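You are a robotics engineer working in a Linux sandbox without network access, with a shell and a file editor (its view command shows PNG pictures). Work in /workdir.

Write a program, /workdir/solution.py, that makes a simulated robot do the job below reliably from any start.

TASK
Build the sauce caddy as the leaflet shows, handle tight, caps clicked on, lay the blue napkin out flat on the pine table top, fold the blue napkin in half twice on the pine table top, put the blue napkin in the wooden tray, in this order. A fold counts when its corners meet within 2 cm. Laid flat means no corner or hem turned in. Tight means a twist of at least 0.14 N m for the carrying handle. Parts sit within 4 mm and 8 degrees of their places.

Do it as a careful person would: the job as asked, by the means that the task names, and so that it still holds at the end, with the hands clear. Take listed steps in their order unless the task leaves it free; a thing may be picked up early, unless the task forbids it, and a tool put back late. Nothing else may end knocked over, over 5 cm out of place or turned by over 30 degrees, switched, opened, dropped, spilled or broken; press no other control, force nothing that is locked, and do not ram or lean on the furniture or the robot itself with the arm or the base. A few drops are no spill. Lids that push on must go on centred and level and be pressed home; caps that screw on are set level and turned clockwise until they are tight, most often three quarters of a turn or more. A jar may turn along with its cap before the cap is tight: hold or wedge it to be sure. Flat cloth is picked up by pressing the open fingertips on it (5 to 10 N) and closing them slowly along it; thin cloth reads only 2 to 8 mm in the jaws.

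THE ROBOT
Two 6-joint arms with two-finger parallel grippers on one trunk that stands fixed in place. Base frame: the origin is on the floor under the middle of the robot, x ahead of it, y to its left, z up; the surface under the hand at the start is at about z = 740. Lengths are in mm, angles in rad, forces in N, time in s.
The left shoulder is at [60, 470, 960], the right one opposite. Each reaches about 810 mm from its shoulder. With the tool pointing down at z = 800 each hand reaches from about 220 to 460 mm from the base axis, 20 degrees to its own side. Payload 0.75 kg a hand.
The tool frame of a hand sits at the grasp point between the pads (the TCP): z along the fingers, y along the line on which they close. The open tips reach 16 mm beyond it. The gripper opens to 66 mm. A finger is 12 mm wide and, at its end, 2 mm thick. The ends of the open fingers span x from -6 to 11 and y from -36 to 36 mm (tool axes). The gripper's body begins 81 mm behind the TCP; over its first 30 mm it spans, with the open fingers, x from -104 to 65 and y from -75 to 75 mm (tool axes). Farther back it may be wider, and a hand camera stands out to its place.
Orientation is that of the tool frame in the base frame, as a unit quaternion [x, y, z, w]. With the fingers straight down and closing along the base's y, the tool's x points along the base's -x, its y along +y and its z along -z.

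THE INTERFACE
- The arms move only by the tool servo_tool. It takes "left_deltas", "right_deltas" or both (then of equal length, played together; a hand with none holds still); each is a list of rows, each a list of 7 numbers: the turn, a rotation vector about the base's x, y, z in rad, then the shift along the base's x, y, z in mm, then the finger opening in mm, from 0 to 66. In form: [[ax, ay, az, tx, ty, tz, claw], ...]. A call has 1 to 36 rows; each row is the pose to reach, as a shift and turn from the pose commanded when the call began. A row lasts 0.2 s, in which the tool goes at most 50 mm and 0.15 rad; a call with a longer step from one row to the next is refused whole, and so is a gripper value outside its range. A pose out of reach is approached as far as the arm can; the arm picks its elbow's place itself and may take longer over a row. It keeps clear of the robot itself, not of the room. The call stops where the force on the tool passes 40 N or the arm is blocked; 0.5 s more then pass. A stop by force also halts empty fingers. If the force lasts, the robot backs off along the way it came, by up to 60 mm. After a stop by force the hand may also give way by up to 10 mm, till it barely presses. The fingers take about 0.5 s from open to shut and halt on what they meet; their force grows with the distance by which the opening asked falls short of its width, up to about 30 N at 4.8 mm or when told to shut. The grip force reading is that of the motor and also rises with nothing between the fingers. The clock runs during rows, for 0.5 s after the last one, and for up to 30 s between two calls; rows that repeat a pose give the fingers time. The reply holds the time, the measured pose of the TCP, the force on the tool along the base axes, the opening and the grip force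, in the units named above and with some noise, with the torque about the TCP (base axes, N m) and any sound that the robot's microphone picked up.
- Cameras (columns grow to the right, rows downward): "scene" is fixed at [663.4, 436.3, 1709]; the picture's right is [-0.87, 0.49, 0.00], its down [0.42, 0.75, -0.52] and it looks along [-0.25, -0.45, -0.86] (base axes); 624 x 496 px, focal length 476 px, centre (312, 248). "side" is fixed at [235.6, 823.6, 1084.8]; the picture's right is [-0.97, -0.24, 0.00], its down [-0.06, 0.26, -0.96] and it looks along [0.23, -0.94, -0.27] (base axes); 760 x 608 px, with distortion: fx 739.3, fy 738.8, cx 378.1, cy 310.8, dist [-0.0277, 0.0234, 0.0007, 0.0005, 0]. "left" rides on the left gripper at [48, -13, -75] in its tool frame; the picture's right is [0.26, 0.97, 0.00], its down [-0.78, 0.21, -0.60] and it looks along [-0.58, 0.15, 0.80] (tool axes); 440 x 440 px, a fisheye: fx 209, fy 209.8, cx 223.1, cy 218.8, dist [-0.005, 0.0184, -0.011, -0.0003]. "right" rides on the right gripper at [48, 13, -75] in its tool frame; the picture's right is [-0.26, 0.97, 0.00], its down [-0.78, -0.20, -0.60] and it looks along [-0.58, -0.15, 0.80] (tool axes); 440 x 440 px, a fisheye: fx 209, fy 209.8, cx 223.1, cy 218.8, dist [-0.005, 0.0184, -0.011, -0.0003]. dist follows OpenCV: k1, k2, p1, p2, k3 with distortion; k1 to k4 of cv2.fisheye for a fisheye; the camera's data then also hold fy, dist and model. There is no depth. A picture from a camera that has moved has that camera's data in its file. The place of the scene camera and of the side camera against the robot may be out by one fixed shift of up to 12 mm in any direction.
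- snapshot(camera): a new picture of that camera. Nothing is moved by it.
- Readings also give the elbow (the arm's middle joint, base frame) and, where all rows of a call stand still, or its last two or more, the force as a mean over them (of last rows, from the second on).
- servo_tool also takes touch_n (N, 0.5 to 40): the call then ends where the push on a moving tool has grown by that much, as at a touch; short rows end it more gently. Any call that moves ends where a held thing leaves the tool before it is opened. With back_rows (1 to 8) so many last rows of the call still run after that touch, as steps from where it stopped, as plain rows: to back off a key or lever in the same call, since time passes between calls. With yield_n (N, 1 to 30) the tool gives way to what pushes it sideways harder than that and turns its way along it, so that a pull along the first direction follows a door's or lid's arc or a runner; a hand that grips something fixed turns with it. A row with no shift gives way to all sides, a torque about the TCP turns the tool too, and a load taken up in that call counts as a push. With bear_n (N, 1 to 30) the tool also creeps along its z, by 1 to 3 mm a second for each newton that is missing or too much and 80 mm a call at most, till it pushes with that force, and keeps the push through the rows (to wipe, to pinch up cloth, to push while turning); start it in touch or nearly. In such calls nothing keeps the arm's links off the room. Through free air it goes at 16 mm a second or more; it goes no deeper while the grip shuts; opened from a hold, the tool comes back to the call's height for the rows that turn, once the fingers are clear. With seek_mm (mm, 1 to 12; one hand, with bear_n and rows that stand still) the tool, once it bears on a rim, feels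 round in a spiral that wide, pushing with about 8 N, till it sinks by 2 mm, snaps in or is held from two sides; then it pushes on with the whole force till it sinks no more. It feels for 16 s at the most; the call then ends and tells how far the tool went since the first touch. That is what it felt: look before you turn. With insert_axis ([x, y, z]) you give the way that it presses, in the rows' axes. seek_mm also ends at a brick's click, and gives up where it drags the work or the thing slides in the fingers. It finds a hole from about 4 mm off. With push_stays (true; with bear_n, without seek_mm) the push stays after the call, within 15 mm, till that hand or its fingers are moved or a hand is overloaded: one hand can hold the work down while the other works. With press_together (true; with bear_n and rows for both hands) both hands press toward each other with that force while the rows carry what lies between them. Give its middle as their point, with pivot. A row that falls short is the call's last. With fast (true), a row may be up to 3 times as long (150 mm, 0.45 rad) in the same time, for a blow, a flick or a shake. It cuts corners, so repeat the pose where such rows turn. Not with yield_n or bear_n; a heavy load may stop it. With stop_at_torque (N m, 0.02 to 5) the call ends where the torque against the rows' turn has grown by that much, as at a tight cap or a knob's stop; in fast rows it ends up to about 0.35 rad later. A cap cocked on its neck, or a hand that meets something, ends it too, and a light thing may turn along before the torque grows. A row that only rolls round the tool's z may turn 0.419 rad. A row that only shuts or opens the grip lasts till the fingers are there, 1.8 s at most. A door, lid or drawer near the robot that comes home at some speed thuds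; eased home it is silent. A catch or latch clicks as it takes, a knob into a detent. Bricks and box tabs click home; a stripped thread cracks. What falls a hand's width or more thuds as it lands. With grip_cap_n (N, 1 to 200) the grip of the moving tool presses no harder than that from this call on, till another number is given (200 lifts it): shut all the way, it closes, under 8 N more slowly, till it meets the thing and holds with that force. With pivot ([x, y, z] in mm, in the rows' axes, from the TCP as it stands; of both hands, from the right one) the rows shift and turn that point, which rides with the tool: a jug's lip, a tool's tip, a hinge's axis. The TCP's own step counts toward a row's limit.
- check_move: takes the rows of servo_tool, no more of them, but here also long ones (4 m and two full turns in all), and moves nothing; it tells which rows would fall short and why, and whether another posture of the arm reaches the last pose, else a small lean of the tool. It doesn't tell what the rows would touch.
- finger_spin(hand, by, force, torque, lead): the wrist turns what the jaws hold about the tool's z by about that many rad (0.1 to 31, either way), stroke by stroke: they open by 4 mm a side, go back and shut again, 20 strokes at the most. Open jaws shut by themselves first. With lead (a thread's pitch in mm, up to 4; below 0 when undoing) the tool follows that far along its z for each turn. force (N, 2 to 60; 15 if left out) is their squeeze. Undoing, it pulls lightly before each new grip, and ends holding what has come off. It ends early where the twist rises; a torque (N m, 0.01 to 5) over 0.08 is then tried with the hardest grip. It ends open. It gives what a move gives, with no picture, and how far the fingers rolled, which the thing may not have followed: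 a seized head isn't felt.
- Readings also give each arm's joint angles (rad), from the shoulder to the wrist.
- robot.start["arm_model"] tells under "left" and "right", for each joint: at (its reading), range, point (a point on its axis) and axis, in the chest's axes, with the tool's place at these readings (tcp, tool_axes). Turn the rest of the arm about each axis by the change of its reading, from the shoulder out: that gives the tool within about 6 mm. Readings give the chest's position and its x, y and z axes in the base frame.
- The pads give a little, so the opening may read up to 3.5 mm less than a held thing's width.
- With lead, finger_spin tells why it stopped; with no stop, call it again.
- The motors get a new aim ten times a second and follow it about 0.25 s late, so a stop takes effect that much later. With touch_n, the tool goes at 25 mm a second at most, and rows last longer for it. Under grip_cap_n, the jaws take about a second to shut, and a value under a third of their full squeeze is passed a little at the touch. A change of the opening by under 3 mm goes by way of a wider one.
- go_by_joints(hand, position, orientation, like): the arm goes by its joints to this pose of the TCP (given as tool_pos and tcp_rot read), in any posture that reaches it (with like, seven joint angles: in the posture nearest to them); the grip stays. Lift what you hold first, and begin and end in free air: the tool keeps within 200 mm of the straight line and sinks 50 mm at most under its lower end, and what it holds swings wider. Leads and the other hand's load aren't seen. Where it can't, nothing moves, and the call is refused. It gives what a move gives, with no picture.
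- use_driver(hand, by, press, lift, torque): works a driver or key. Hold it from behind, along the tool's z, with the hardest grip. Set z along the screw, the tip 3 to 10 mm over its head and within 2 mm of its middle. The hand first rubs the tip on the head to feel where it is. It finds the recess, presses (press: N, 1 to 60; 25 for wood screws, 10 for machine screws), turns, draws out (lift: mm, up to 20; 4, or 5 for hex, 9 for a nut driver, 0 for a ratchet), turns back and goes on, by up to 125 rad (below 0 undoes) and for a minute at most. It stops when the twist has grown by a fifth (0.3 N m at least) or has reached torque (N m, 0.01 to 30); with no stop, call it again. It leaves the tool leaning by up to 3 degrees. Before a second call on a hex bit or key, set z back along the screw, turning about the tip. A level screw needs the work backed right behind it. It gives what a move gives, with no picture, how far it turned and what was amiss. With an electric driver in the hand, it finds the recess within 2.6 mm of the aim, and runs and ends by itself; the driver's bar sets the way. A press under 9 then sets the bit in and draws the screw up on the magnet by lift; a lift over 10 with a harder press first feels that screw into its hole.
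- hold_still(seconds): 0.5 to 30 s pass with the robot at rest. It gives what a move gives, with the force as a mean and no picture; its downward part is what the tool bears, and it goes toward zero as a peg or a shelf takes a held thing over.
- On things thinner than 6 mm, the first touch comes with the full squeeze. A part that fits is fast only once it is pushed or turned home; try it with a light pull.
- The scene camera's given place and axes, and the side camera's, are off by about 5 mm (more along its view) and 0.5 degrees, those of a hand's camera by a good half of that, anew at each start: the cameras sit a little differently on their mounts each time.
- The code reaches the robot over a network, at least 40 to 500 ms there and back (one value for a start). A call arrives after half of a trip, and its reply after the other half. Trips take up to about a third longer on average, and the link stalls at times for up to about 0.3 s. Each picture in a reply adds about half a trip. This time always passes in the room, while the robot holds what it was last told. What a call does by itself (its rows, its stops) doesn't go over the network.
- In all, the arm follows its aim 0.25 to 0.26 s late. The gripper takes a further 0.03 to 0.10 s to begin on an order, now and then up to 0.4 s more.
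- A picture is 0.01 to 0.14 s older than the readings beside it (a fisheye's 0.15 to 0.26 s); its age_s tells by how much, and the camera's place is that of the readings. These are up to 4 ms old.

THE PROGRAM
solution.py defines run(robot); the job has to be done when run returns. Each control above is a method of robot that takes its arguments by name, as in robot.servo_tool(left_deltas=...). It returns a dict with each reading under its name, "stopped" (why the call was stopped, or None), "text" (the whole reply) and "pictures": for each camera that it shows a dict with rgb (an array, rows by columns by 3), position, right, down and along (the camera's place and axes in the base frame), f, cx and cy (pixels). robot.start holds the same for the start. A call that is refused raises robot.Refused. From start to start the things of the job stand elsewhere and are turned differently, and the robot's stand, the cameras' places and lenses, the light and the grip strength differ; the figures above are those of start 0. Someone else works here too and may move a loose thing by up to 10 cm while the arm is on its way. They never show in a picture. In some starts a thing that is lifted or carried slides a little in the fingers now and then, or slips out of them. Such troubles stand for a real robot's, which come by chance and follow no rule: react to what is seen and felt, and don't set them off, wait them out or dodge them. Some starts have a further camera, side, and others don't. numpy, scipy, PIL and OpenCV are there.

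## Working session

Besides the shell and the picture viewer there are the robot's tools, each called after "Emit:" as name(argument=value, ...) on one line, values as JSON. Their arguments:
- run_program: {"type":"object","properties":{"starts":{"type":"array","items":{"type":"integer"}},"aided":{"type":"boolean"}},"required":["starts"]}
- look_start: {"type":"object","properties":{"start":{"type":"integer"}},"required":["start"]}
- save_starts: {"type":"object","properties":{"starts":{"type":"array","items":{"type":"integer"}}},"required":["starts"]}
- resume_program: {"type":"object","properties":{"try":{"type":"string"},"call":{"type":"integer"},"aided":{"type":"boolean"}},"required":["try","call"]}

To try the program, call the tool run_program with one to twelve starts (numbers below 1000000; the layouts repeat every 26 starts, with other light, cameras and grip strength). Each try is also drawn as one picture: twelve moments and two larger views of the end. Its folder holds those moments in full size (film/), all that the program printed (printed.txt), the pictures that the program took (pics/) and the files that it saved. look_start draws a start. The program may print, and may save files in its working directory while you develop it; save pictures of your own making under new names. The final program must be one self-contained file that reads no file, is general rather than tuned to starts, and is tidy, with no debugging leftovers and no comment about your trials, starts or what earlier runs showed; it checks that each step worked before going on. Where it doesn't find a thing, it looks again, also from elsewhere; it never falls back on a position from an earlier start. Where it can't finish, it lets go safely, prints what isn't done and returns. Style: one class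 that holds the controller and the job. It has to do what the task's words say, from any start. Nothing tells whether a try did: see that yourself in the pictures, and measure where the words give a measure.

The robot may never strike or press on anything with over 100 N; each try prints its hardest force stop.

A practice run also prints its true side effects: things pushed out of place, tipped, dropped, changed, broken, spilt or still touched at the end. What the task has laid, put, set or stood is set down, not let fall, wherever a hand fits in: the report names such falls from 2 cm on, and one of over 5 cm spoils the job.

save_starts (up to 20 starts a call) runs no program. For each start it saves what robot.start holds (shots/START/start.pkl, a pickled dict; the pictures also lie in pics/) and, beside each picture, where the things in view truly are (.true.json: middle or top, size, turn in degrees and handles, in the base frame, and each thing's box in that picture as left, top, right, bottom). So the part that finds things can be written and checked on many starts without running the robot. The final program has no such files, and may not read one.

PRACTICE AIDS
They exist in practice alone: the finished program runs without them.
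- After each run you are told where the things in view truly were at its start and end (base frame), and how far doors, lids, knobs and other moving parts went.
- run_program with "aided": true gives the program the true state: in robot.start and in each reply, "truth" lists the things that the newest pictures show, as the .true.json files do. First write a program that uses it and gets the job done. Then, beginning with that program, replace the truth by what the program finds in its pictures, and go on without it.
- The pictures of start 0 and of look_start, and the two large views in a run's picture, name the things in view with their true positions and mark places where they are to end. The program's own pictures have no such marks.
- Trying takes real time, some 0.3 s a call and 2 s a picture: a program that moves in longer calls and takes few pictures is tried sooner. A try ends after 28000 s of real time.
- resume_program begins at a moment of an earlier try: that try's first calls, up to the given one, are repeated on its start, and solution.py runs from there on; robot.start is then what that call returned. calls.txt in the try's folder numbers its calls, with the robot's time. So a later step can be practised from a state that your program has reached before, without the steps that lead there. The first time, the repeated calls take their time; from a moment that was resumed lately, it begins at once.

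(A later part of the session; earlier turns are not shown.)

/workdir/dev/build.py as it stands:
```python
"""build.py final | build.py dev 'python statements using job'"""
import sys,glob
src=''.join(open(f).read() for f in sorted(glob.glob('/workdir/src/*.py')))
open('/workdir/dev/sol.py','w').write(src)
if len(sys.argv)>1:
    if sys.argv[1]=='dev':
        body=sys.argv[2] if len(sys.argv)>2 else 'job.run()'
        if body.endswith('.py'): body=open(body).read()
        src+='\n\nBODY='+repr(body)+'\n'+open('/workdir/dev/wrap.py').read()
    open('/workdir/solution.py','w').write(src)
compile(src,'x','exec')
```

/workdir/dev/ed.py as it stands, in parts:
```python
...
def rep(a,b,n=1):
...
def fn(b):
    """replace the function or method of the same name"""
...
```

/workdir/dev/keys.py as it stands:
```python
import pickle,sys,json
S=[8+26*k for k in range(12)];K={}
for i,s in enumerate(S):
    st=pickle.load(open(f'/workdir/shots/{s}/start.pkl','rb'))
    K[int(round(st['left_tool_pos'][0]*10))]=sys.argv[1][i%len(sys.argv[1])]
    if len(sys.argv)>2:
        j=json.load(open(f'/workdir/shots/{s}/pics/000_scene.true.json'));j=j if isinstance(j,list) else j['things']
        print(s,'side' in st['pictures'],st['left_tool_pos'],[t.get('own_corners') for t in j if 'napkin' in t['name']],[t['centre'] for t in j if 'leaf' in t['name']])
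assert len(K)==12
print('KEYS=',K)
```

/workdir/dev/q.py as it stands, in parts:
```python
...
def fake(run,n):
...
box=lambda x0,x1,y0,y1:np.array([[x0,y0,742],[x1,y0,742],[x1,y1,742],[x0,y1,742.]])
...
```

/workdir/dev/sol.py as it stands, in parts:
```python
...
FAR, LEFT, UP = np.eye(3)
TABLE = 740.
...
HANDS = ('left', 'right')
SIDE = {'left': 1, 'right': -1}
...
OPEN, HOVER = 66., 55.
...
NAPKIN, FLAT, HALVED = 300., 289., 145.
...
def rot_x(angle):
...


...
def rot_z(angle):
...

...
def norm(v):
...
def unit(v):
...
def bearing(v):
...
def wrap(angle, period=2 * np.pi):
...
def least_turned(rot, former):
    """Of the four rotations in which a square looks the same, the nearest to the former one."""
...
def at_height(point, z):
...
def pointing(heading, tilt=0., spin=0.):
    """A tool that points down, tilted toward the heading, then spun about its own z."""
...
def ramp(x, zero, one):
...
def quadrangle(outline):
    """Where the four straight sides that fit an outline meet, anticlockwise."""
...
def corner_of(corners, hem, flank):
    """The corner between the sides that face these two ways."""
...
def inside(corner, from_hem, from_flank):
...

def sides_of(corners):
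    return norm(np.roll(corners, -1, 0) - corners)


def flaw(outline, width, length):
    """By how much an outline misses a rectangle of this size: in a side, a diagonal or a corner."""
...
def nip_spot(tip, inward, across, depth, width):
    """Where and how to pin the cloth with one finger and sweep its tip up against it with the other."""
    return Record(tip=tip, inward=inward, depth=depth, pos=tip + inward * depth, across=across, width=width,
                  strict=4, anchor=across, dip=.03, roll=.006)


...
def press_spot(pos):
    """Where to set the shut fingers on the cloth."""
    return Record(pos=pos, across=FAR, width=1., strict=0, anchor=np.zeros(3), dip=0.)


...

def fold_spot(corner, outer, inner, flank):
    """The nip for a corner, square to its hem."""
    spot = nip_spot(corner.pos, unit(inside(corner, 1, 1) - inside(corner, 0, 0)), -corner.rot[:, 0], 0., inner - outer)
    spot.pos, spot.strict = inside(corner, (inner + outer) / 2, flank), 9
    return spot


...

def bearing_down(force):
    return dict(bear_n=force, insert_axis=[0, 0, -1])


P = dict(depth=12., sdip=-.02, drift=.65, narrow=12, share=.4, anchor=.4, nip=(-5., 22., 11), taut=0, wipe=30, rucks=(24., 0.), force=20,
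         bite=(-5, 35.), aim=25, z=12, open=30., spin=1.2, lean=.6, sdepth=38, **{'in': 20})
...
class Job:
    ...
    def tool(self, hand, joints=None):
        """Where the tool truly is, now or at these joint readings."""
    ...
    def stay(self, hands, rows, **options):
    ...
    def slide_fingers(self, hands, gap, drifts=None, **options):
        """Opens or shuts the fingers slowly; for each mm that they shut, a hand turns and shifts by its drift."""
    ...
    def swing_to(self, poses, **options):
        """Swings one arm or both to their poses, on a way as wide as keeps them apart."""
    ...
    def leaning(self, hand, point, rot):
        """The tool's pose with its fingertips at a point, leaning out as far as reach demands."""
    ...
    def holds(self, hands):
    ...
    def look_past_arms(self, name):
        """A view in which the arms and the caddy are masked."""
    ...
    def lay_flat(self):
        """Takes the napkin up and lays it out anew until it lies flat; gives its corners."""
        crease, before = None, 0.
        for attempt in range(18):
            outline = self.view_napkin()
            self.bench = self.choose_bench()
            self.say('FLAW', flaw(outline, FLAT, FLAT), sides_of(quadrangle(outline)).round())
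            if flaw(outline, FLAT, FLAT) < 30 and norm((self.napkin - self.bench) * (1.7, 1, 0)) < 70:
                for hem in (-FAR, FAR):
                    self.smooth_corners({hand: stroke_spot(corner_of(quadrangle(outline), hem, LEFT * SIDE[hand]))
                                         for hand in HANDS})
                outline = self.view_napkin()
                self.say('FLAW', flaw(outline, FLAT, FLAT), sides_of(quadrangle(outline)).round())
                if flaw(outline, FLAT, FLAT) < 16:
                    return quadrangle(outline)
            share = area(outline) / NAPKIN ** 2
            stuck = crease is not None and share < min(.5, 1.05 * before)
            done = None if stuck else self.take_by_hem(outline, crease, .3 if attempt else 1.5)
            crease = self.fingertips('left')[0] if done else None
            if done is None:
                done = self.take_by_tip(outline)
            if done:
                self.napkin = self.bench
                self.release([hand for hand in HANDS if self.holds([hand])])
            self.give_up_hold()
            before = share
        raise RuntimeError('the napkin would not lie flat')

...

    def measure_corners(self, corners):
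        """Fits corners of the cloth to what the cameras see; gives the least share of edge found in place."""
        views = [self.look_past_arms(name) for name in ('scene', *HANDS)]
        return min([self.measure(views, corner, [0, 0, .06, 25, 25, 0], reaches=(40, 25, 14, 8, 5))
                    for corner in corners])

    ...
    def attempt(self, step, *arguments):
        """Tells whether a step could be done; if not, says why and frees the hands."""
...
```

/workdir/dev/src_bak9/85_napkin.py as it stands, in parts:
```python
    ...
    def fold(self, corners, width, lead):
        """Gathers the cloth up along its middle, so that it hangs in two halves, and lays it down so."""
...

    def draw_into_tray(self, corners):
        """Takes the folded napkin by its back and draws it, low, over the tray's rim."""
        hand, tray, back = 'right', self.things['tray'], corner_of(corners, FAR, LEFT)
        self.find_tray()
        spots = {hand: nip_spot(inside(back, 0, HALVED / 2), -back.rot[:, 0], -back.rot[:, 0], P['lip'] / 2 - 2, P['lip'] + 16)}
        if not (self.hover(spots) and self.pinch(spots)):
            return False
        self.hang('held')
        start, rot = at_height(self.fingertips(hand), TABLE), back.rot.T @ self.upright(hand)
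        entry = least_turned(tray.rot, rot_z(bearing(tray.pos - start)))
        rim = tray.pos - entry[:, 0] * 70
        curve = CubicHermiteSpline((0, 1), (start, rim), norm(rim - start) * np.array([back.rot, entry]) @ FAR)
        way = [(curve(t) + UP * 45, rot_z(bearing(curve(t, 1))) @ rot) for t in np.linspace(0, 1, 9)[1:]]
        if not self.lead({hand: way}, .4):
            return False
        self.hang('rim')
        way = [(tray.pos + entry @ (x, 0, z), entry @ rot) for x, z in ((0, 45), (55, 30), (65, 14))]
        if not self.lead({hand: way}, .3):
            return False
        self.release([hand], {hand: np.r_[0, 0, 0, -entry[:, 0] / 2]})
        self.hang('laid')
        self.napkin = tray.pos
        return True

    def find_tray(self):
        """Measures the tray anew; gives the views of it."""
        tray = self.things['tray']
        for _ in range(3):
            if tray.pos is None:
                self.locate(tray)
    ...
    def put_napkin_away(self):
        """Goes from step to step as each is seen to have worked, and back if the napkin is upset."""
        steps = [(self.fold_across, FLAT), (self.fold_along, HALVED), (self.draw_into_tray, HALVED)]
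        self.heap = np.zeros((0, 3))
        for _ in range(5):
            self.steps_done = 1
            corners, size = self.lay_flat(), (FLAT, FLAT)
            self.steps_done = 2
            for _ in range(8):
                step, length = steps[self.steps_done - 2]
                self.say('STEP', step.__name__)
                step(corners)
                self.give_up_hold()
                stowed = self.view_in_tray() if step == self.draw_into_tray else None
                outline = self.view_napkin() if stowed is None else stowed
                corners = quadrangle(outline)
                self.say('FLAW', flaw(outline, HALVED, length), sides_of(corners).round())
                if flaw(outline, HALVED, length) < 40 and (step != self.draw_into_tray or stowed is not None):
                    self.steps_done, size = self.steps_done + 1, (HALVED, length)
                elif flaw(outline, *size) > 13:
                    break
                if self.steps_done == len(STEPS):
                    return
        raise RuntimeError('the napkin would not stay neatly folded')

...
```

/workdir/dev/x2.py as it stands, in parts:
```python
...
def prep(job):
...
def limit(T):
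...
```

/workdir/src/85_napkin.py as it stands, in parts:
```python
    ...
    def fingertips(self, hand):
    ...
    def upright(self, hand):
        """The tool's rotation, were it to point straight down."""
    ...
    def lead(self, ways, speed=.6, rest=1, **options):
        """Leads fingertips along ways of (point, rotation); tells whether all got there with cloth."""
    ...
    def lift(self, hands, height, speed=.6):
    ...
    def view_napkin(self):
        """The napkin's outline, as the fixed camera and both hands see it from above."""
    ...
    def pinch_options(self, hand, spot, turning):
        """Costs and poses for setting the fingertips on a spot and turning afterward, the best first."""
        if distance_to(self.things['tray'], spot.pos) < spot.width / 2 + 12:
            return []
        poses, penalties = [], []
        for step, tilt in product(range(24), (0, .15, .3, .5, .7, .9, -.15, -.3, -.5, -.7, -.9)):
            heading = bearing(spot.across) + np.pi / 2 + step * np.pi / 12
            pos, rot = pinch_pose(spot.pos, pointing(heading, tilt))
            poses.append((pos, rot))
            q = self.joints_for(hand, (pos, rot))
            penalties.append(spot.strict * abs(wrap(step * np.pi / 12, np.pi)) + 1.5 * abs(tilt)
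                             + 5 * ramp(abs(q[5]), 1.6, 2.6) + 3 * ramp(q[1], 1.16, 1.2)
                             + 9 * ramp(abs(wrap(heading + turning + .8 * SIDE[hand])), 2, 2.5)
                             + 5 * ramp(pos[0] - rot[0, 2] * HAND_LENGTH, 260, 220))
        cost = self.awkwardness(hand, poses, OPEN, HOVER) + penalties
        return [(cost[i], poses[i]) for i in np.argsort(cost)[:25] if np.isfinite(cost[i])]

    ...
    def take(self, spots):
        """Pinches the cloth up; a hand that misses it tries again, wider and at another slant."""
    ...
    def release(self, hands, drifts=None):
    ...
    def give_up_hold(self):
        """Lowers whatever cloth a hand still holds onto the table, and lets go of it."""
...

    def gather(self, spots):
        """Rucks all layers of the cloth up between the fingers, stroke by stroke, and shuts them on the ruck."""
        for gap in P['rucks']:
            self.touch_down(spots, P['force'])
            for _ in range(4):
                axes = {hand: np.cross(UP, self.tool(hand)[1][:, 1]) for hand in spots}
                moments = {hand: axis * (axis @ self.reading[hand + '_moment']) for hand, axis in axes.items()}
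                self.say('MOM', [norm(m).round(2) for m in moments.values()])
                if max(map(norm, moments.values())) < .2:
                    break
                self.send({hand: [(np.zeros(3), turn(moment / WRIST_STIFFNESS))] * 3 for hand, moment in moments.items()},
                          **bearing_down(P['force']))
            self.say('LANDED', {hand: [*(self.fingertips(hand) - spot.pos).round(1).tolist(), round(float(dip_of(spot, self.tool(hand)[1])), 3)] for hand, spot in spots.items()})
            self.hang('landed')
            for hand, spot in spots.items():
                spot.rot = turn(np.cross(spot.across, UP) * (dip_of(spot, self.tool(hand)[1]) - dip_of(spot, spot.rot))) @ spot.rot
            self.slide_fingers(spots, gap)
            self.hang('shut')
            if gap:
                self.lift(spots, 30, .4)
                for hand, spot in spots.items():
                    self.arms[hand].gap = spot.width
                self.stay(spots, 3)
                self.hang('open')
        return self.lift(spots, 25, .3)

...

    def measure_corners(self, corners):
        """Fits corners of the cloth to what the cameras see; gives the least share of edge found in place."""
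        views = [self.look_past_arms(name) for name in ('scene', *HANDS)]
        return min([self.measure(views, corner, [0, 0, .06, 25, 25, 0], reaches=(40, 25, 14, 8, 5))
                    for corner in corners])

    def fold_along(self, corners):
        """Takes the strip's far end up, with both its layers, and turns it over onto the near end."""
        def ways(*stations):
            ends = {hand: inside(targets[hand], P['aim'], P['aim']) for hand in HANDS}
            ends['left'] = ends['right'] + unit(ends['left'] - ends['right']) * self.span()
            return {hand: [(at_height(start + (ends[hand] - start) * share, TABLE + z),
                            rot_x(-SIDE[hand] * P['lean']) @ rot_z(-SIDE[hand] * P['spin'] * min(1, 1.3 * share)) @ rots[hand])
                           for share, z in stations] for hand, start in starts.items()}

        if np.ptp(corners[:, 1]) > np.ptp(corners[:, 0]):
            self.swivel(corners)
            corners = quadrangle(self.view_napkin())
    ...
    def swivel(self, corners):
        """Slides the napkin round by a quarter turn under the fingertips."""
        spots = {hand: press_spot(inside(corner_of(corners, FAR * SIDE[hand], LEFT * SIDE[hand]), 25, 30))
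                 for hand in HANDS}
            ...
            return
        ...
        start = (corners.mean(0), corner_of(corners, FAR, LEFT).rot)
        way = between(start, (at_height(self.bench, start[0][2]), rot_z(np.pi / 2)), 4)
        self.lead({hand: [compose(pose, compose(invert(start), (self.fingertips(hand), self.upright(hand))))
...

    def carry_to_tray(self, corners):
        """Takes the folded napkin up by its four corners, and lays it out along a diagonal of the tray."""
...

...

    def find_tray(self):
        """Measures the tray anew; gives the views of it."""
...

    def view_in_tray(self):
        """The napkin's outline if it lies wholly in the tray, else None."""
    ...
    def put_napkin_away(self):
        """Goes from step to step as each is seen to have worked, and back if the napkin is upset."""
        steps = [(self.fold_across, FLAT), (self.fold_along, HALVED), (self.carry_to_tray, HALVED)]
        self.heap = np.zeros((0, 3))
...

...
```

View /workdir/v/a.png

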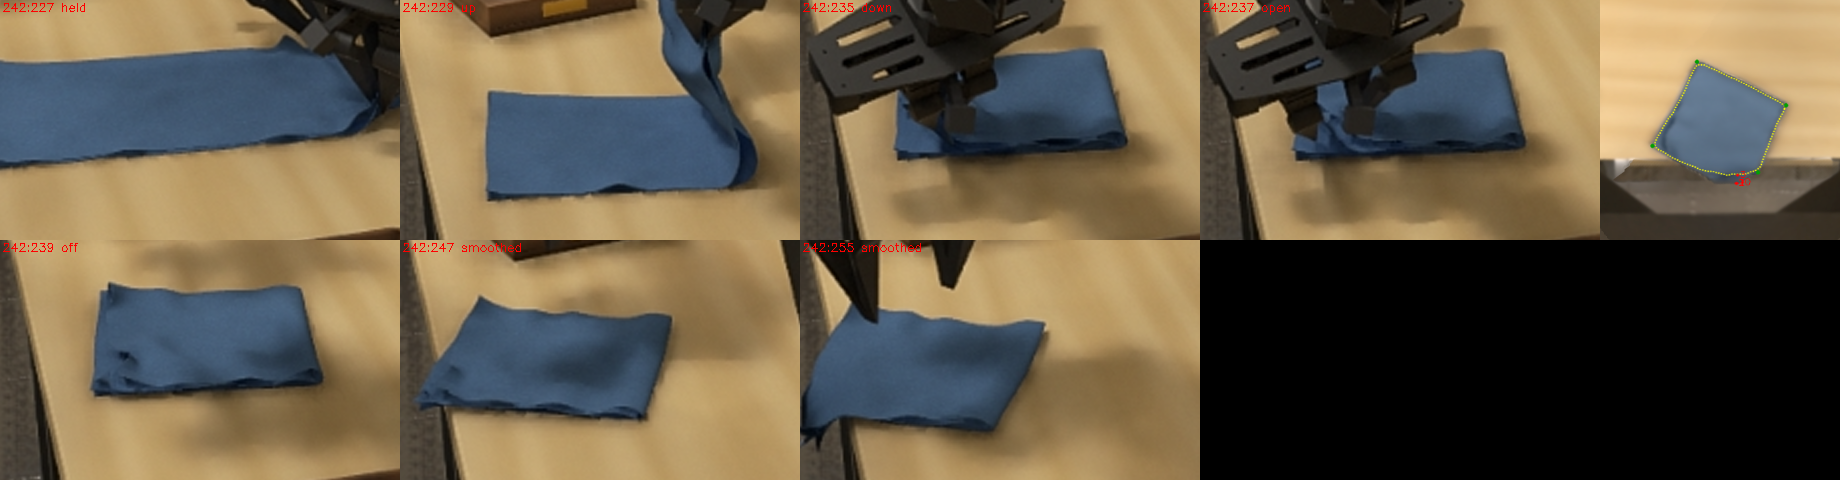

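```bash
cd /workdir/dev; cp -r ../src src_bak14; sed -n '/def take_by_hem/,/def smooth_corners/p' ../src/85_napkin.py; python3 - <<'E'
from ed import *
span("    def gather(self, spots):","    def measure_corners(",'''    def fold(self, corners, bite, height):
        """Takes the far corners up and turns them over onto the near ones, letting go at this height."""
        def ways(*stations):
            ends = {hand: inside(target, *P['aim']) for hand, target in targets.items()}
            chord = ends['left'] - ends['right']
            excess = unit(chord) * max(norm(chord) - span, 0)
            ends = {hand: end - excess * (SIDE[hand] + P['open side'] * (span < HALVED)) / 2 for hand, end in ends.items()}
            return {hand: [(at_height(start + (ends[hand] - start) * share, TABLE + z),
                            rot_z(spots[hand].spin * min(1, 1.2 * share)) @ spots[hand].rot)
                           for share, z in stations] for hand, start in starts.items()}

        spots = {hand: fold_spot(corner_of(corners, FAR, LEFT * SIDE[hand]), bite) for hand in HANDS}
        targets = {hand: corner_of(corners, -FAR, LEFT * SIDE[hand]) for hand in HANDS}
        if not self.take(spots):
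            return False
        self.hang('held')
        starts = {hand: self.fingertips(hand) for hand in HANDS}
        span = norm(spots['left'].tip - spots['right'].tip) - P['narrow'] * bite
        if not self.lead(ways((.08, 50), (.25, 90), (.5, 108)), .4, rest=2):
            return False
        self.hang('up')
        self.measure_corners(targets.values())
        if not (self.lead(ways((.7, 88), (.9, 48), (.98, 24)), .35, rest=2) and self.lead(ways((1, height)), .3)):
            return False
        self.hang('down')
        outward = {hand: -inward_of(target) for hand, target in targets.items()}
        self.slide_fingers(HANDS, 30., {hand: np.r_[0, 0, 0, -.3 * way] for hand, way in outward.items()})
        self.hang('open')
        if P['wipe']:
            self.press_corners({hand: self.fingertips(hand) + way * P['wipe'] for hand, way in outward.items()})
        self.lift(HANDS, 100, .4)
        self.hang('off')
        self.napkin = corners.mean(0) - FAR * HALVED / 2
        return True

    def press_corners(self, places):
        """Brings the fingertips over corners that stand up, and presses these flat."""
        self.lead({hand: [(place, self.tool(hand)[1])] for hand, place in places.items()}, .3)
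        self.stay(places, 4, **bearing_down(4))
        self.hang('pressed')

    def fold_across(self, corners):
        return self.fold(corners, P['bite1'], 9)

''')
fn('''
    def fold_along(self, corners):
        if np.ptp(corners[:, 1]) > np.ptp(corners[:, 0]):
            self.swivel(corners)
            corners = quadrangle(self.view_napkin())
        return self.fold(corners, P['bite2'], 12)
''')
rep("corner_of(corners, FAR * SIDE[hand], LEFT * SIDE[hand]), 25, 30))","corner_of(corners, -FAR * SIDE[hand], LEFT * SIDE[hand]), 32, 32))")
rep("(at_height(self.bench, start[0][2]), rot_z(np.pi / 2))","(at_height(self.bench, start[0][2]), rot_z(-np.pi / 2))")
span("def fold_spot(","def bearing_down",'''def fold_spot(corner, bite):
    """The nip that takes all layers of a corner, this far along its diagonal, to turn it over."""
    spot = nip_spot(corner.pos, inward_of(corner), inward_of(corner), (bite - 5) / 2, bite + 5.)
    spot.dip, spot.roll, spot.spin = .02, .001, -corner.side * P['spin']
    return spot


''')
rep('''def sides_of(''','''def inward_of(corner):
    return unit(inside(corner, 1, 1) - inside(corner, 0, 0))


def sides_of(''')
rep("dip=.03, roll=.006)","dip=.03, roll=.006, spin=0.)")
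rep("anchor=np.zeros(3), dip=0.)","anchor=np.zeros(3), dip=0., spin=0.)")
rep("heading + turning + .8","heading + turning + spot.spin + .8")
span("P = dict(",None,'''P = dict(depth=12., sdip=-.02, drift=.65, narrow=1.2, aim=(17, 16), wipe=20, spin=1.45, bite1=28, bite2=35, bite3=45, high=65,
         **{'open side': -1})
''')
span("    def carry_to_tray(","    def find_tray(",'''    def draw_into_tray(self, corners):
        """Takes the folded napkin by its closed corner and draws it, low, over a corner of the tray."""
        hand, back = 'right', corner_of(corners, FAR, LEFT * P['open side'])
        self.find_tray()
        tray, spot = self.things['tray'], fold_spot(back, P['bite3'])
        entry = least_turned(tray.rot @ rot_z(np.pi / 4), rot_z(bearing(tray.pos - self.bench - FAR * 60)))[:, 0]
        spot.spin = wrap(bearing(entry) - bearing(-spot.inward))
        if not self.take({hand: spot}):
            return False
        self.hang('held')
        start, rim = at_height(self.fingertips(hand), TABLE), tray.pos - entry * 120
        curve = CubicHermiteSpline((0, 1), (start, rim), norm(rim - start) * np.array([-spot.inward, entry]))
        hold = rot_z(-bearing(-spot.inward)) @ self.upright(hand)
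        way = [(curve(t) + UP * min(P['high'], 300 * t), rot_z(bearing(curve(t, 1))) @ hold) for t in np.linspace(0, 1, 9)[1:]]
        if not self.lead({hand: way}, .4):
            return False
        self.hang('rim')
        if not self.lead({hand: [(tray.pos + UP * (P['high'] + 10), way[-1][1])]}, .3):
            return False
        self.hang('mid')
        if not self.lead({hand: [(tray.pos + entry * x + UP * z, way[-1][1]) for x, z in ((50, 55), (72, 18))]}, .3):
            return False
        self.hang('down')
        self.release([hand], {hand: np.r_[0, 0, 0, -entry / 2]})
        self.hang('laid')
        self.napkin = tray.pos
        return True

''')
rep("self.carry_to_tray","self.draw_into_tray",0)
E
cat > q2.py <<'E'
from q import *
j=fake('079_start8',168);print(j.fold_across(box(275,565,-165,125)))
j=fake('079_start8',220);j.swivel(box(275,420,-165,125));j=fake('079_start8',233);print(j.fold_along(box(275,565,-92,52)))
for p in ((380,-355),(613,-305),(500,-500),(377,-480)):
    j=fake('079_start8',262);j.things['tray'].pos=np.array([*p,740.]);print(j.draw_into_tray(box(275,420,-92,52)))
E
cat > t.py <<'E'
#resume 080_start242 213
P['open side']=1
c=np.array([[272,-89,742],[562,-104,742],[574,35,742],[276,45,742.]])
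job.say('STEP fold_along');r=job.fold_along(c);job.give_up_hold();c=quadrangle(job.view_napkin())
job.say('STEP tray');job.draw_into_tray(c);job.give_up_hold();job.view_in_tray()
E
python3 build.py dev t.py; python3 q2.py
```

```text
    def take_by_hem(self, outline, crease, least):
        """Spreads the cloth by the ends of what looks most like a hem; tells whether that was done."""
        for pair in likely_hems(outline, crease)[:4]:
            cost, spots = self.share_out(*[corner_spot(*ends) for ends in permutations(pair.ends)])
            self.say('PAIR', round(pair.score, 2), [c.pos[:2].round().tolist() for c in pair.ends], cost)
            if pair.score > least and cost < 16:
                chord = spots['left'].pos - spots['right'].pos
                beyond = (outline.mean(0) - spots['right'].pos) @ np.cross(chord, UP) > 0
                self.sense = -self.sense if beyond else -1
                return self.take(spots) and self.spread(self.sense)
        return None

    def take_by_tip(self, outline):
        """Trails the cloth by a corner that sticks far out."""
        for corner in sorted(corners_of(outline), key=lambda c: 30 * c.angle - norm(c.pos - outline.mean(0))):
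            cost, spots = self.share_out(corner_spot(corner))
            if cost < 8:
                return self.take(spots) and self.trail(*spots)
        raise RuntimeError('no hand can get at the napkin')

    def smooth_corners(self, spots):
held [542. 103. 764.] [ 552. -142.  776.] [ 0.18 -0.25 -0.95] [ 0.1   0.16 -0.98] apart 108.0 clear [array([53.]), array([65.])]
up [413. 107. 842.] [ 417. -146.  839.] [-0.03 -0.28 -0.96] [-0.01  0.13 -0.99] apart 56.0 clear [array([121.]), array([121.])]
down [296. 104. 761.] [ 295. -144.  760.] [-0.18 -0.24 -0.95] [-0.09  0.13 -0.99] apart 89.0 clear [array([50.]), array([49.])]
open [290. 110. 761.] [ 290. -150.  760.] [-0.18 -0.24 -0.95] [-0.09  0.13 -0.99] apart 100.0 clear [array([50.]), array([49.])]
pressed [276. 124. 741.] [ 276. -165.  741.] [-0.18 -0.24 -0.95] [-0.09  0.12 -0.99] apart 128.0 clear [array([30.]), array([30.])]
off [278. 123. 844.] [ 278. -163.  844.] [-0.17 -0.24 -0.95] [-0.08  0.13 -0.99] apart 127.0 clear [array([104.]), array([110.])]
True
swivelled [543.  15. 741.] [309. -58. 741.] [ 0.28 -0.25 -0.93] [ 0.    0.03 -1.  ] apart 66.0 clear [array([25.]), array([31.])]
held [539.  24. 756.] [541. -63. 756.] [ 0.31 -0.38 -0.87] [ 0.31  0.39 -0.87] apart 12.0 clear [array([39.]), array([39.])]
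False
held [ 284.  597. 1038.] [389. -54. 757.] [ 0.01 -0.01 -1.  ] [-0.03  0.07 -1.  ] apart 563.0 clear [array([232.]), array([47.])]
rim [ 284.  597. 1038.] [ 468. -277.  799.] [ 0.01 -0.01 -1.  ] [ 0.    0.04 -1.  ] apart 774.0 clear [array([232.]), array([39.])]
mid [ 284.  597. 1038.] [ 379. -356.  809.] [ 0.01 -0.01 -1.  ] [-0.   -0.01 -1.  ] apart 796.0 clear [array([232.]), array([99.])]
down [ 284.  597. 1038.] [ 323. -407.  748.] [ 0.01 -0.01 -1.  ] [-0.03 -0.01 -1.  ] apart 813.0 clear [array([232.]), array([33.])]
laid [ 284.  597. 1038.] [ 320. -415.  856.] [ 0.01 -0.01 -1.  ] [ 0.   -0.01 -1.  ] apart 820.0 clear [array([232.]), array([101.])]
True
held [ 284.  597. 1038.] [389. -54. 757.] [ 0.01 -0.01 -1.  ] [-0.03  0.07 -1.  ] apart 563.0 clear [array([232.]), array([47.])]
rim [ 284.  597. 1038.] [ 530. -226.  791.] [ 0.01 -0.01 -1.  ] [-0.01 -0.02 -1.  ] apart 738.0 clear [array([232.]), array([32.])]
mid [ 284.  597. 1038.] [ 613. -306.  817.] [ 0.01 -0.01 -1.  ] [ 0. -0. -1.] apart 820.0 clear [array([232.]), array([12.])]
down [ 284.  597. 1038.] [ 667. -356.  774.] [ 0.01 -0.01 -1.  ] [ 0.18  0.03 -0.98] apart 854.0 clear [array([232.]), array([15.])]
laid [ 284.  597. 1038.] [ 674. -367.  876.] [ 0.01 -0.01 -1.  ] [ 0.26  0.05 -0.96] apart 846.0 clear [array([232.]), array([82.])]
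True
held [ 284.  597. 1038.] [389. -54. 757.] [ 0.01 -0.01 -1.  ] [-0.03  0.07 -1.  ] apart 563.0 clear [array([232.]), array([47.])]
rim [ 284.  597. 1038.] [ 416. -422.  785.] [ 0.01 -0.01 -1.  ] [-0.02 -0.03 -1.  ] apart 825.0 clear [array([232.]), array([27.])]
mid [ 284.  597. 1038.] [ 500. -501.  817.] [ 0.01 -0.01 -1.  ] [ 0. -0. -1.] apart 869.0 clear [array([232.]), array([78.])]
down [ 284.  597. 1038.] [ 551. -552.  760.] [ 0.01 -0.01 -1.  ] [ 0.01 -0.   -1.  ] apart 914.0 clear [array([232.]), array([39.])]
laid [ 284.  597. 1038.] [ 561. -563.  874.] [ 0.01 -0.01 -1.  ] [ 0.03 -0.01 -1.  ] apart 902.0 clear [array([232.]), array([101.])]
True
held [ 284.  597. 1038.] [389. -54. 757.] [ 0.01 -0.01 -1.  ] [-0.03  0.07 -1.  ] apart 563.0 clear [array([232.]), array([47.])]
rim [ 284.  597. 1038.] [ 465. -404.  797.] [ 0.01 -0.01 -1.  ] [ 0.    0.03 -1.  ] apart 830.0 clear [array([232.]), array([37.])]
mid [ 284.  597. 1038.] [ 375. -481.  810.] [ 0.01 -0.01 -1.  ] [-0.01 -0.01 -1.  ] apart 844.0 clear [array([232.]), array([58.])]
down [ 284.  597. 1038.] [ 320. -530.  749.] [ 0.01 -0.01 -1.  ] [-0.03  0.   -1.  ] apart 875.0 clear [array([232.]), array([4.])]
laid [ 284.  597. 1038.] [ 316. -541.  856.] [ 0.01 -0.01 -1.  ] [-0.   -0.01 -1.  ] apart 842.0 clear [array([232.]), array([84.])]
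True
```

```bash
cd /workdir/dev; python3 - <<'E'
from ed import *
rep('''                            rot_z(spots[hand].spin * min(1, 1.2 * share)) @ spots[hand].rot)''','''                            rot_x(-SIDE[hand] * .25 * ramp(span, 200, 120) * ramp(z, 15, 50))
                            @ rot_z(spots[hand].spin * min(1, 1.2 * share)) @ spots[hand].rot)''')
E
grep -n "def ramp" -A4 ../src/*.py; python3 build.py dev t.py; python3 q2.py | sed -n 8,16p
```

```text
../src/20_vision.py:52:def ramp(x, zero, one):
../src/20_vision.py-53-    return np.clip((x - zero) / (one - zero), 0, 1)
../src/20_vision.py-54-
../src/20_vision.py-55-
../src/20_vision.py-56-def smoothed(rgb):
swivelled [543.  15. 741.] [309. -58. 741.] [ 0.28 -0.25 -0.93] [ 0.    0.03 -1.  ] apart 66.0 clear [array([25.]), array([31.])]
held [539.  24. 756.] [541. -63. 756.] [ 0.31 -0.38 -0.87] [ 0.31  0.39 -0.87] apart 12.0 clear [array([39.]), array([39.])]
up [413.  33. 841.] [414. -67. 841.] [-0.04 -0.66 -0.75] [-0.04  0.66 -0.75] apart 70.0 clear [array([117.]), array([118.])]
down [295.  32. 766.] [295. -63. 762.] [-0.29 -0.39 -0.87] [-0.3   0.38 -0.88] apart 1.0 clear [array([50.]), array([47.])]
open [289.  38. 765.] [289. -69. 762.] [-0.29 -0.39 -0.87] [-0.3   0.38 -0.88] apart 13.0 clear [array([50.]), array([47.])]
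pressed [272.  54. 741.] [274. -83. 741.] [-0.3  -0.38 -0.87] [-0.3   0.38 -0.88] apart 44.0 clear [array([25.]), array([25.])]
off [273.  55. 842.] [273. -85. 841.] [-0.3  -0.38 -0.87] [-0.29  0.38 -0.88] apart 46.0 clear [array([126.]), array([125.])]
True
held [ 284.  597. 1038.] [389. -54. 757.] [ 0.01 -0.01 -1.  ] [-0.03  0.07 -1.  ] apart 563.0 clear [array([232.]), array([47.])]
```

Emit:
resume_program(try="080_start242", call=213, aided=true)

```text
start 242: the program ran to its end; ended at 653 s after 60 calls; force stops 0; side effects: none; picture: runs/087_start242/film.png
truly, at the start (base frame, mm): sauce caddy middle [387.0, 189.0, 760.0], turned 14.0 degrees; red squeeze bottle middle [521.0, 262.0, 787.0], turned -5.0 degrees; yellow squeeze bottle middle [565.0, 385.0, 787.0], turned -21.0 degrees; green squeeze bottle middle [473.0, 333.0, 787.0], turned -176.0 degrees; salt shaker middle [587.0, -340.0, 778.0], turned 22.0 degrees; carrying handle middle [523.0, -261.0, 811.0], turned -173.0 degrees; red nozzle cap middle [544.0, 456.0, 756.0], turned 23.0 degrees; yellow nozzle cap middle [427.0, 426.0, 756.0], turned -20.0 degrees; green nozzle cap middle [573.0, -16.0, 756.0], turned -116.0 degrees; blue napkin middle [447.0, -52.0, 761.0], its own corners [[450.0, -18.0, 741.0], [419.0, -131.0, 742.0], [411.0, -1.0, 741.0], [507.0, 41.0, 740.0]], 19% lying open; pine table top top [590.0, 0.0, 740.0], turned 90.0 degrees; tray top [377.0, -354.0, 745.0], turned -91.0 degrees; wooden tray middle [377.0, -354.0, 751.0], turned -91.0 degrees
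truly, at the end (base frame, mm): sauce caddy middle [364.0, 274.0, 760.0], turned 13.0 degrees; red squeeze bottle middle [521.0, 262.0, 787.0], turned -5.0 degrees; yellow squeeze bottle middle [565.0, 385.0, 787.0], turned -21.0 degrees; green squeeze bottle middle [473.0, 333.0, 787.0], turned -176.0 degrees; salt shaker middle [587.0, -340.0, 778.0], turned 22.0 degrees; carrying handle middle [434.0, -613.0, 811.0], turned 142.0 degrees; yellow nozzle cap middle [427.0, 426.0, 756.0], turned -20.0 degrees; green nozzle cap middle [621.0, 36.0, 756.0], turned -101.0 degrees; blue napkin middle [346.0, -337.0, 752.0], its own corners [[381.0, -258.0, 751.0], [384.0, -262.0, 756.0], [389.0, -256.0, 747.0], [389.0, -254.0, 746.0]], 21% lying open; pine table top top [590.0, 0.0, 740.0], turned 90.0 degrees; tray top [377.0, -354.0, 745.0], turned -91.0 degrees; wooden tray middle [377.0, -354.0, 751.0], turned -91.0 degrees
```

```bash
cd /workdir/dev; MM=300 ./ff 87
```

```text
213 t522 STEP fold_along
216 t528 AIM left [-0.1 2.1 0. ] -1.3 dip 0.02 40.0 15.0
217 t528 AIM right [ 1.7 -3.6 0. ] -3.8 dip 0.02 40.0 15.0
223 t540 LANDED {'left': [6.5,-5.4,2.9,0.02],'right': [6.7,3.7,1.9,0.022]}
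224 t548 SHUT {'left': [-0.5,-14.8,3.2,0.052],'right': [0.0,14.5,2.3,0.056]}
226 t550 HANG held [[550,-76,747],[547,-80,752],[285,-79,747],[284,-79,741]] [('10',7),('32',6)] tips [551. 16. 745.] [547. -82. 745.] span 98.2 Fy -2.7 3.1 g 2.0 3.4
228 t556 HANG up [[416,-71,850],[416,-76,854],[272,-74,747],[272,-74,741]] [('10',6),('32',6)] tips [416. 23. 838.] [416. -78. 845.] span 101.6 Fy -2.4 2.1 g 1.9 2.1
231 t556 measure corner [297.2 63.5 742. ] d [21.2 18.5 0. ] axis [-0. 0.] share 0.61 
231 t556 measure corner [273. -79.8 742. ] d [ 1. 9.2 -0. ] axis [ 0. -0.] share 0.73 
234 t567 HANG down [[288,-57,758],[291,-61,763],[269,-73,746],[269,-74,741]] [('10',7),('20',28),('21',30),('30',31),('31',34),('32',5)] tips [311. 33. 754.] [293. -66. 753.] span 100.4 Fy 1.1 -2.4 g 
236 t570 HANG open [[280,-51,753],[279,-70,766],[269,-73,746],[269,-73,741]] [('10',23),('20',26),('21',23),('30',27),('31',27),('32',5)] tips [304. 41. 746.] [286. -71. 747.] span 112.9 Fy -2.5 2.5 g
239 t574 HANG pressed [[268,-75,744],[269,-75,751],[269,-73,742],[269,-73,741]] [('10',7),('20',3),('21',9),('30',4),('31',10),('32',1)] tips [293. 56. 751.] [273. -78. 753.] span 135.3 Fy -0.4 0.9 g 
241 t578 HANG off [[267,-75,744],[269,-75,751],[269,-73,742],[269,-73,741]] [('10',7),('20',3),('21',9),('30',4),('31',10),('32',1)] tips [290. 60. 842.] [268. -81. 843.] span 142.6 Fy 0.5 1.4 g 29.4 
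245 t582 NAP view [[267,-75,744],[269,-75,751],[269,-73,742],[269,-73,741]] open 27 758.0 [('10',7),('20',3),('21',9),('30',4),('31',10),('32',1)]
245 t582 STEP tray
252 t600 AIM right [0.5 8. 0. ] -5.3 dip 0.02 50.0 20.0
256 t608 LANDED {'right': [1.7,4.2,1.5,0.015]}
257 t612 SHUT {'right': [-16.8,-6.0,1.5,0.054]}
259 t614 HANG held [[267,-75,744],[269,-74,751],[269,-72,742],[269,-72,741]] [('10',7),('20',4),('21',9),('30',5),('31',10),('32',1)] tips [ 284. 598. 1047.] [389. 19. 745.] span 661.4 Fy 0.3 4.4 g 65
263 t632 HANG rim [[427,-135,744],[427,-137,751],[428,-132,742],[428,-132,741]] [('10',7),('20',4),('21',10),('30',4),('31',11),('32',1)] tips [ 283. 598. 1048.] [ 470. -272. 806.] span 922.1 Fy 0.2 2
265 t636 HANG mid [[401,-212,754],[404,-213,761],[408,-212,749],[407,-214,745]] [('10',8),('20',9),('21',13),('30',11),('31',16),('32',5)] tips [ 283. 598. 1048.] [ 382. -356. 815.] span 986.7 Fy 0.7 
267 t640 HANG down [[382,-255,753],[385,-260,758],[389,-252,748],[389,-250,746]] [('10',8),('20',9),('21',13),('30',11),('31',16),('32',3)] tips [ 283. 598. 1048.] [ 329. -409. 758.] span 1049.1 Fy 0.
270 t646 HANG laid [[381,-258,751],[384,-262,756],[389,-256,747],[389,-254,746]] [('10',7),('20',9),('21',12),('30',10),('31',14),('32',2)] tips [ 283. 599. 1048.] [ 317. -419. 857.] span 1036.4 Fy 0.
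273 t652 NAP tray [[381,-258,751],[384,-262,756],[389,-256,747],[389,-254,746]] open 21 780.0 [('10',7),('20',9),('21',12),('30',10),('31',14),('32',2)]
```

View /workdir/v/a.png

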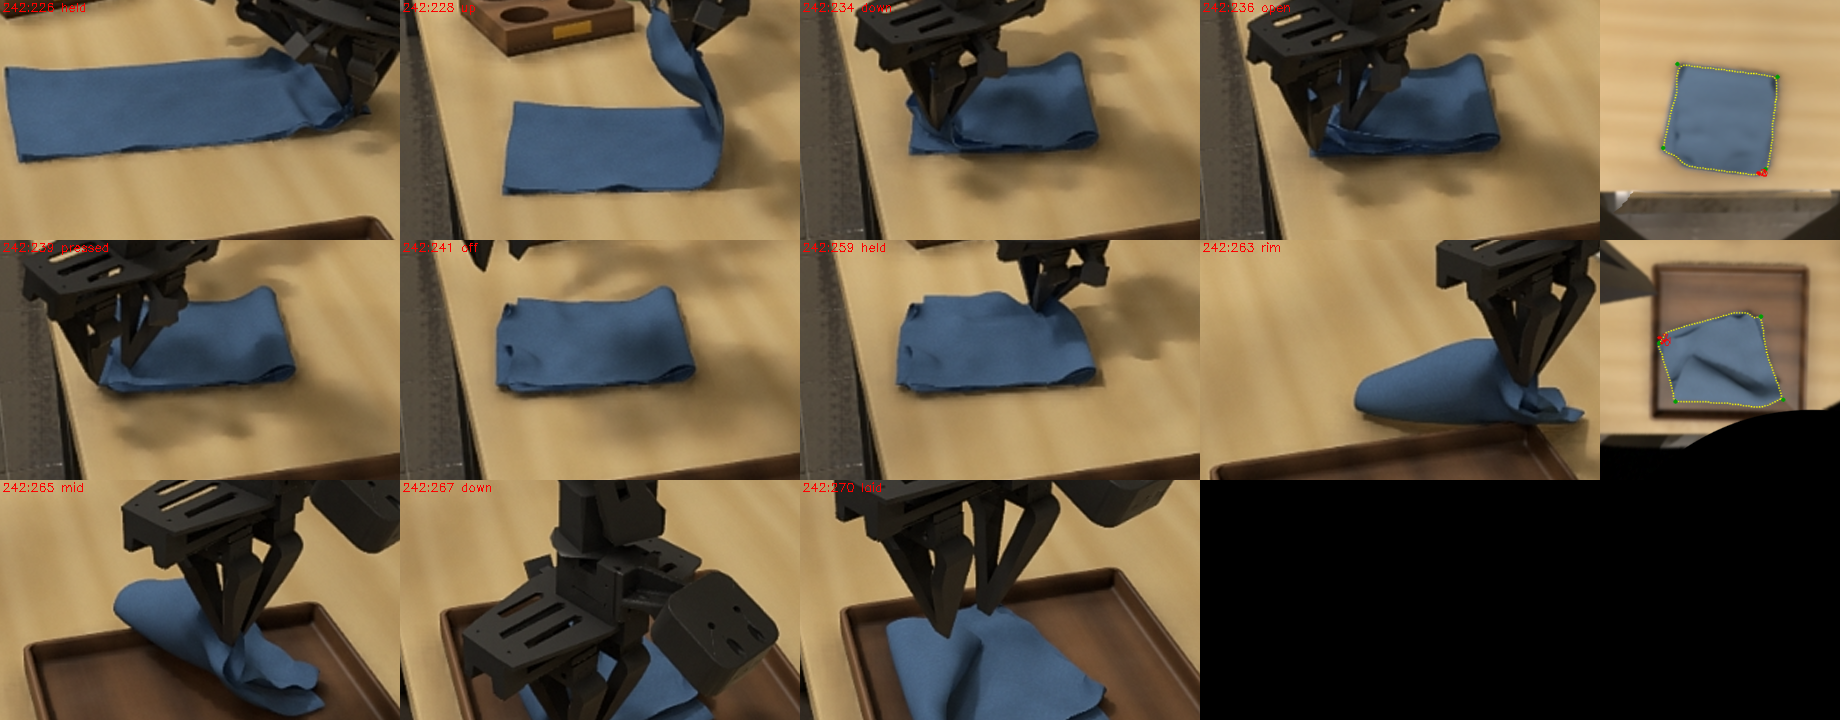

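```bash
cd /workdir/dev; cp -r ../src src_bak15; python3 - <<'E'
from ed import *
rep("ramp(span, 200, 120) * ramp(z, 15, 50))","ramp(span, 200, 120) * ramp(z, -5, 50))")
rep('''                for hem in (-FAR, FAR):
                    self.smooth''','''                for hem in P['hems']:
                    self.smooth''')
rep('''                self.release([hand for hand in HANDS if self.holds([hand])])
''','''                if crease and P['iron']:
                    ways = {hand: unit(self.fingertips(hand) - at_height(self.bench, self.fingertips(hand)[2])) for hand in HANDS}
                    closing = {hand: self.upright(hand)[:, 1] for hand in HANDS}
                    self.hang('spread')
                    self.slide_fingers(HANDS, 30., {hand: np.r_[0, 0, 0, -.4 * y * np.sign(y @ ways[hand])] for hand, y in closing.items()})
                    self.hang('open')
                    self.press_corners({hand: self.fingertips(hand) + way * 12 for hand, way in ways.items()})
                    self.lift(HANDS, 100)
                else:
                    self.release([hand for hand in HANDS if self.holds([hand])])
''')
rep('''    def measure_corners(self''','''    def view_corners(self, corners):
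        """Close views of corners from their open side, one for each hand named."""
        ways = {hand: [(corner.pos - inward_of(corner) * 40 + UP * z, pointing(bearing(inward_of(corner))))
                       for z in (110, 28)] for hand, corner in corners.items()}
        for hand in ways:
            self.arms[hand].gap = OPEN
        self.swing_to({hand: self.leaning(hand, *way[0]) for hand, way in ways.items()})
        self.lead(ways, rest=3)
        views = [self.look_past_arms(hand) for hand in ways]
        self.say('CLOSE', list(ways))
        self.lift(ways, 80)
        return views

    def measure_corners(self''')
rep("high=65,","high=65, hems=(-FAR, FAR), iron=0,")
E
cat > body <<'E'
P.update(dict(A=dict(hems=(FAR,),bite1=35,bite2=42,high=55),B=dict(hems=(),iron=1,bite1=28,bite2=35,high=70)))[key] if 0 else P.update(dict(A=dict(hems=(FAR,),bite1=35,bite2=42,high=55),B=dict(hems=(),iron=1,bite1=28,bite2=35,high=70))[key])
prep(job);limit(540)
c=job.lay_flat();del job.view_napkin
def do(step,c):
    job.say('STEP',step.__name__,key);r=step(c);job.give_up_hold();o=job.view_napkin();c=quadrangle(o)
    job.say('FLAW',flaw(o,146,290 if step==job.fold_across else 146),sides_of(c).round());return r,c
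r,c=do(job.fold_across,c)
if not r:r,c=do(job.fold_across,c)
job.attempt(job.view_corners,{h:corner_of(c,-FAR,LEFT*SIDE[h]) for h in HANDS})
r,c=do(job.fold_along,c)
if not r:r,c=do(job.fold_along,c)
job.attempt(job.view_corners,{'left':corner_of(c,-FAR,LEFT)})
job.say('STEP tray');r=job.draw_into_tray(c);job.give_up_hold();o=job.view_in_tray()
E
sed -i '1s/.*if 0 else //' body
(python3 keys.py AB; cat x2.py body) > t.py; python3 build.py dev t.py
cat >> q2.py <<'E'
j=fake('079_start8',220);j.look_past_arms=lambda h:j.hang('close');c=box(275,420,-165,125);j.view_corners({h:corner_of(c,-FAR,LEFT*SIDE[h]) for h in HANDS})
j=fake('079_start8',220);j.look_past_arms=lambda h:j.hang('close');c=box(275,420,-92,52);j.view_corners({'left':corner_of(c,-FAR,LEFT)})
E
python3 q2.py | sed -n '8,16p;$p' ; python3 q2.py | tail -3; python3 -m pyflakes sol.py 2>&1 | head
```

```text
swivelled [543.  15. 741.] [309. -58. 741.] [ 0.28 -0.25 -0.93] [ 0.    0.03 -1.  ] apart 66.0 clear [array([25.]), array([31.])]
held [539.  24. 756.] [541. -63. 756.] [ 0.31 -0.38 -0.87] [ 0.31  0.39 -0.87] apart 12.0 clear [array([39.]), array([39.])]
up [413.  33. 841.] [414. -67. 841.] [-0.04 -0.66 -0.75] [-0.04  0.66 -0.75] apart 70.0 clear [array([117.]), array([118.])]
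down [297.  29. 768.] [296. -61. 765.] [-0.29 -0.46 -0.84] [-0.29  0.45 -0.84] apart 25.0 clear [array([49.]), array([46.])]
open [292.  35. 768.] [290. -67. 764.] [-0.29 -0.46 -0.84] [-0.29  0.45 -0.84] apart 36.0 clear [array([49.]), array([46.])]
pressed [275.  52. 741.] [276. -82. 741.] [-0.3  -0.45 -0.84] [-0.29  0.45 -0.84] apart 67.0 clear [array([22.]), array([22.])]
off [275.  53. 842.] [275. -84. 841.] [-0.29 -0.45 -0.84] [-0.29  0.45 -0.84] apart 70.0 clear [array([124.]), array([123.])]
True
held [ 284.  597. 1038.] [389. -54. 757.] [ 0.01 -0.01 -1.  ] [-0.03  0.07 -1.  ] apart 563.0 clear [array([232.]), array([47.])]
close [246.  87. 766.] [ 379. -252.  982.] [-0.01  0.02 -1.  ] [ 0.08  0.51 -0.86] apart 245.0 clear [array([55.]), array([218.])]
close [248. 154. 771.] [ 247. -194.  770.] [-0. -0. -1.] [ 0.  0. -1.] apart 149.0 clear [array([58.]), array([43.])]
close [248. 154. 771.] [ 247. -194.  770.] [-0. -0. -1.] [ 0.  0. -1.] apart 149.0 clear [array([58.]), array([43.])]
close [246.  87. 766.] [ 379. -252.  982.] [-0.01  0.02 -1.  ] [ 0.08  0.51 -0.86] apart 245.0 clear [array([55.]), array([218.])]
python3.13: No module named pyflakes
```

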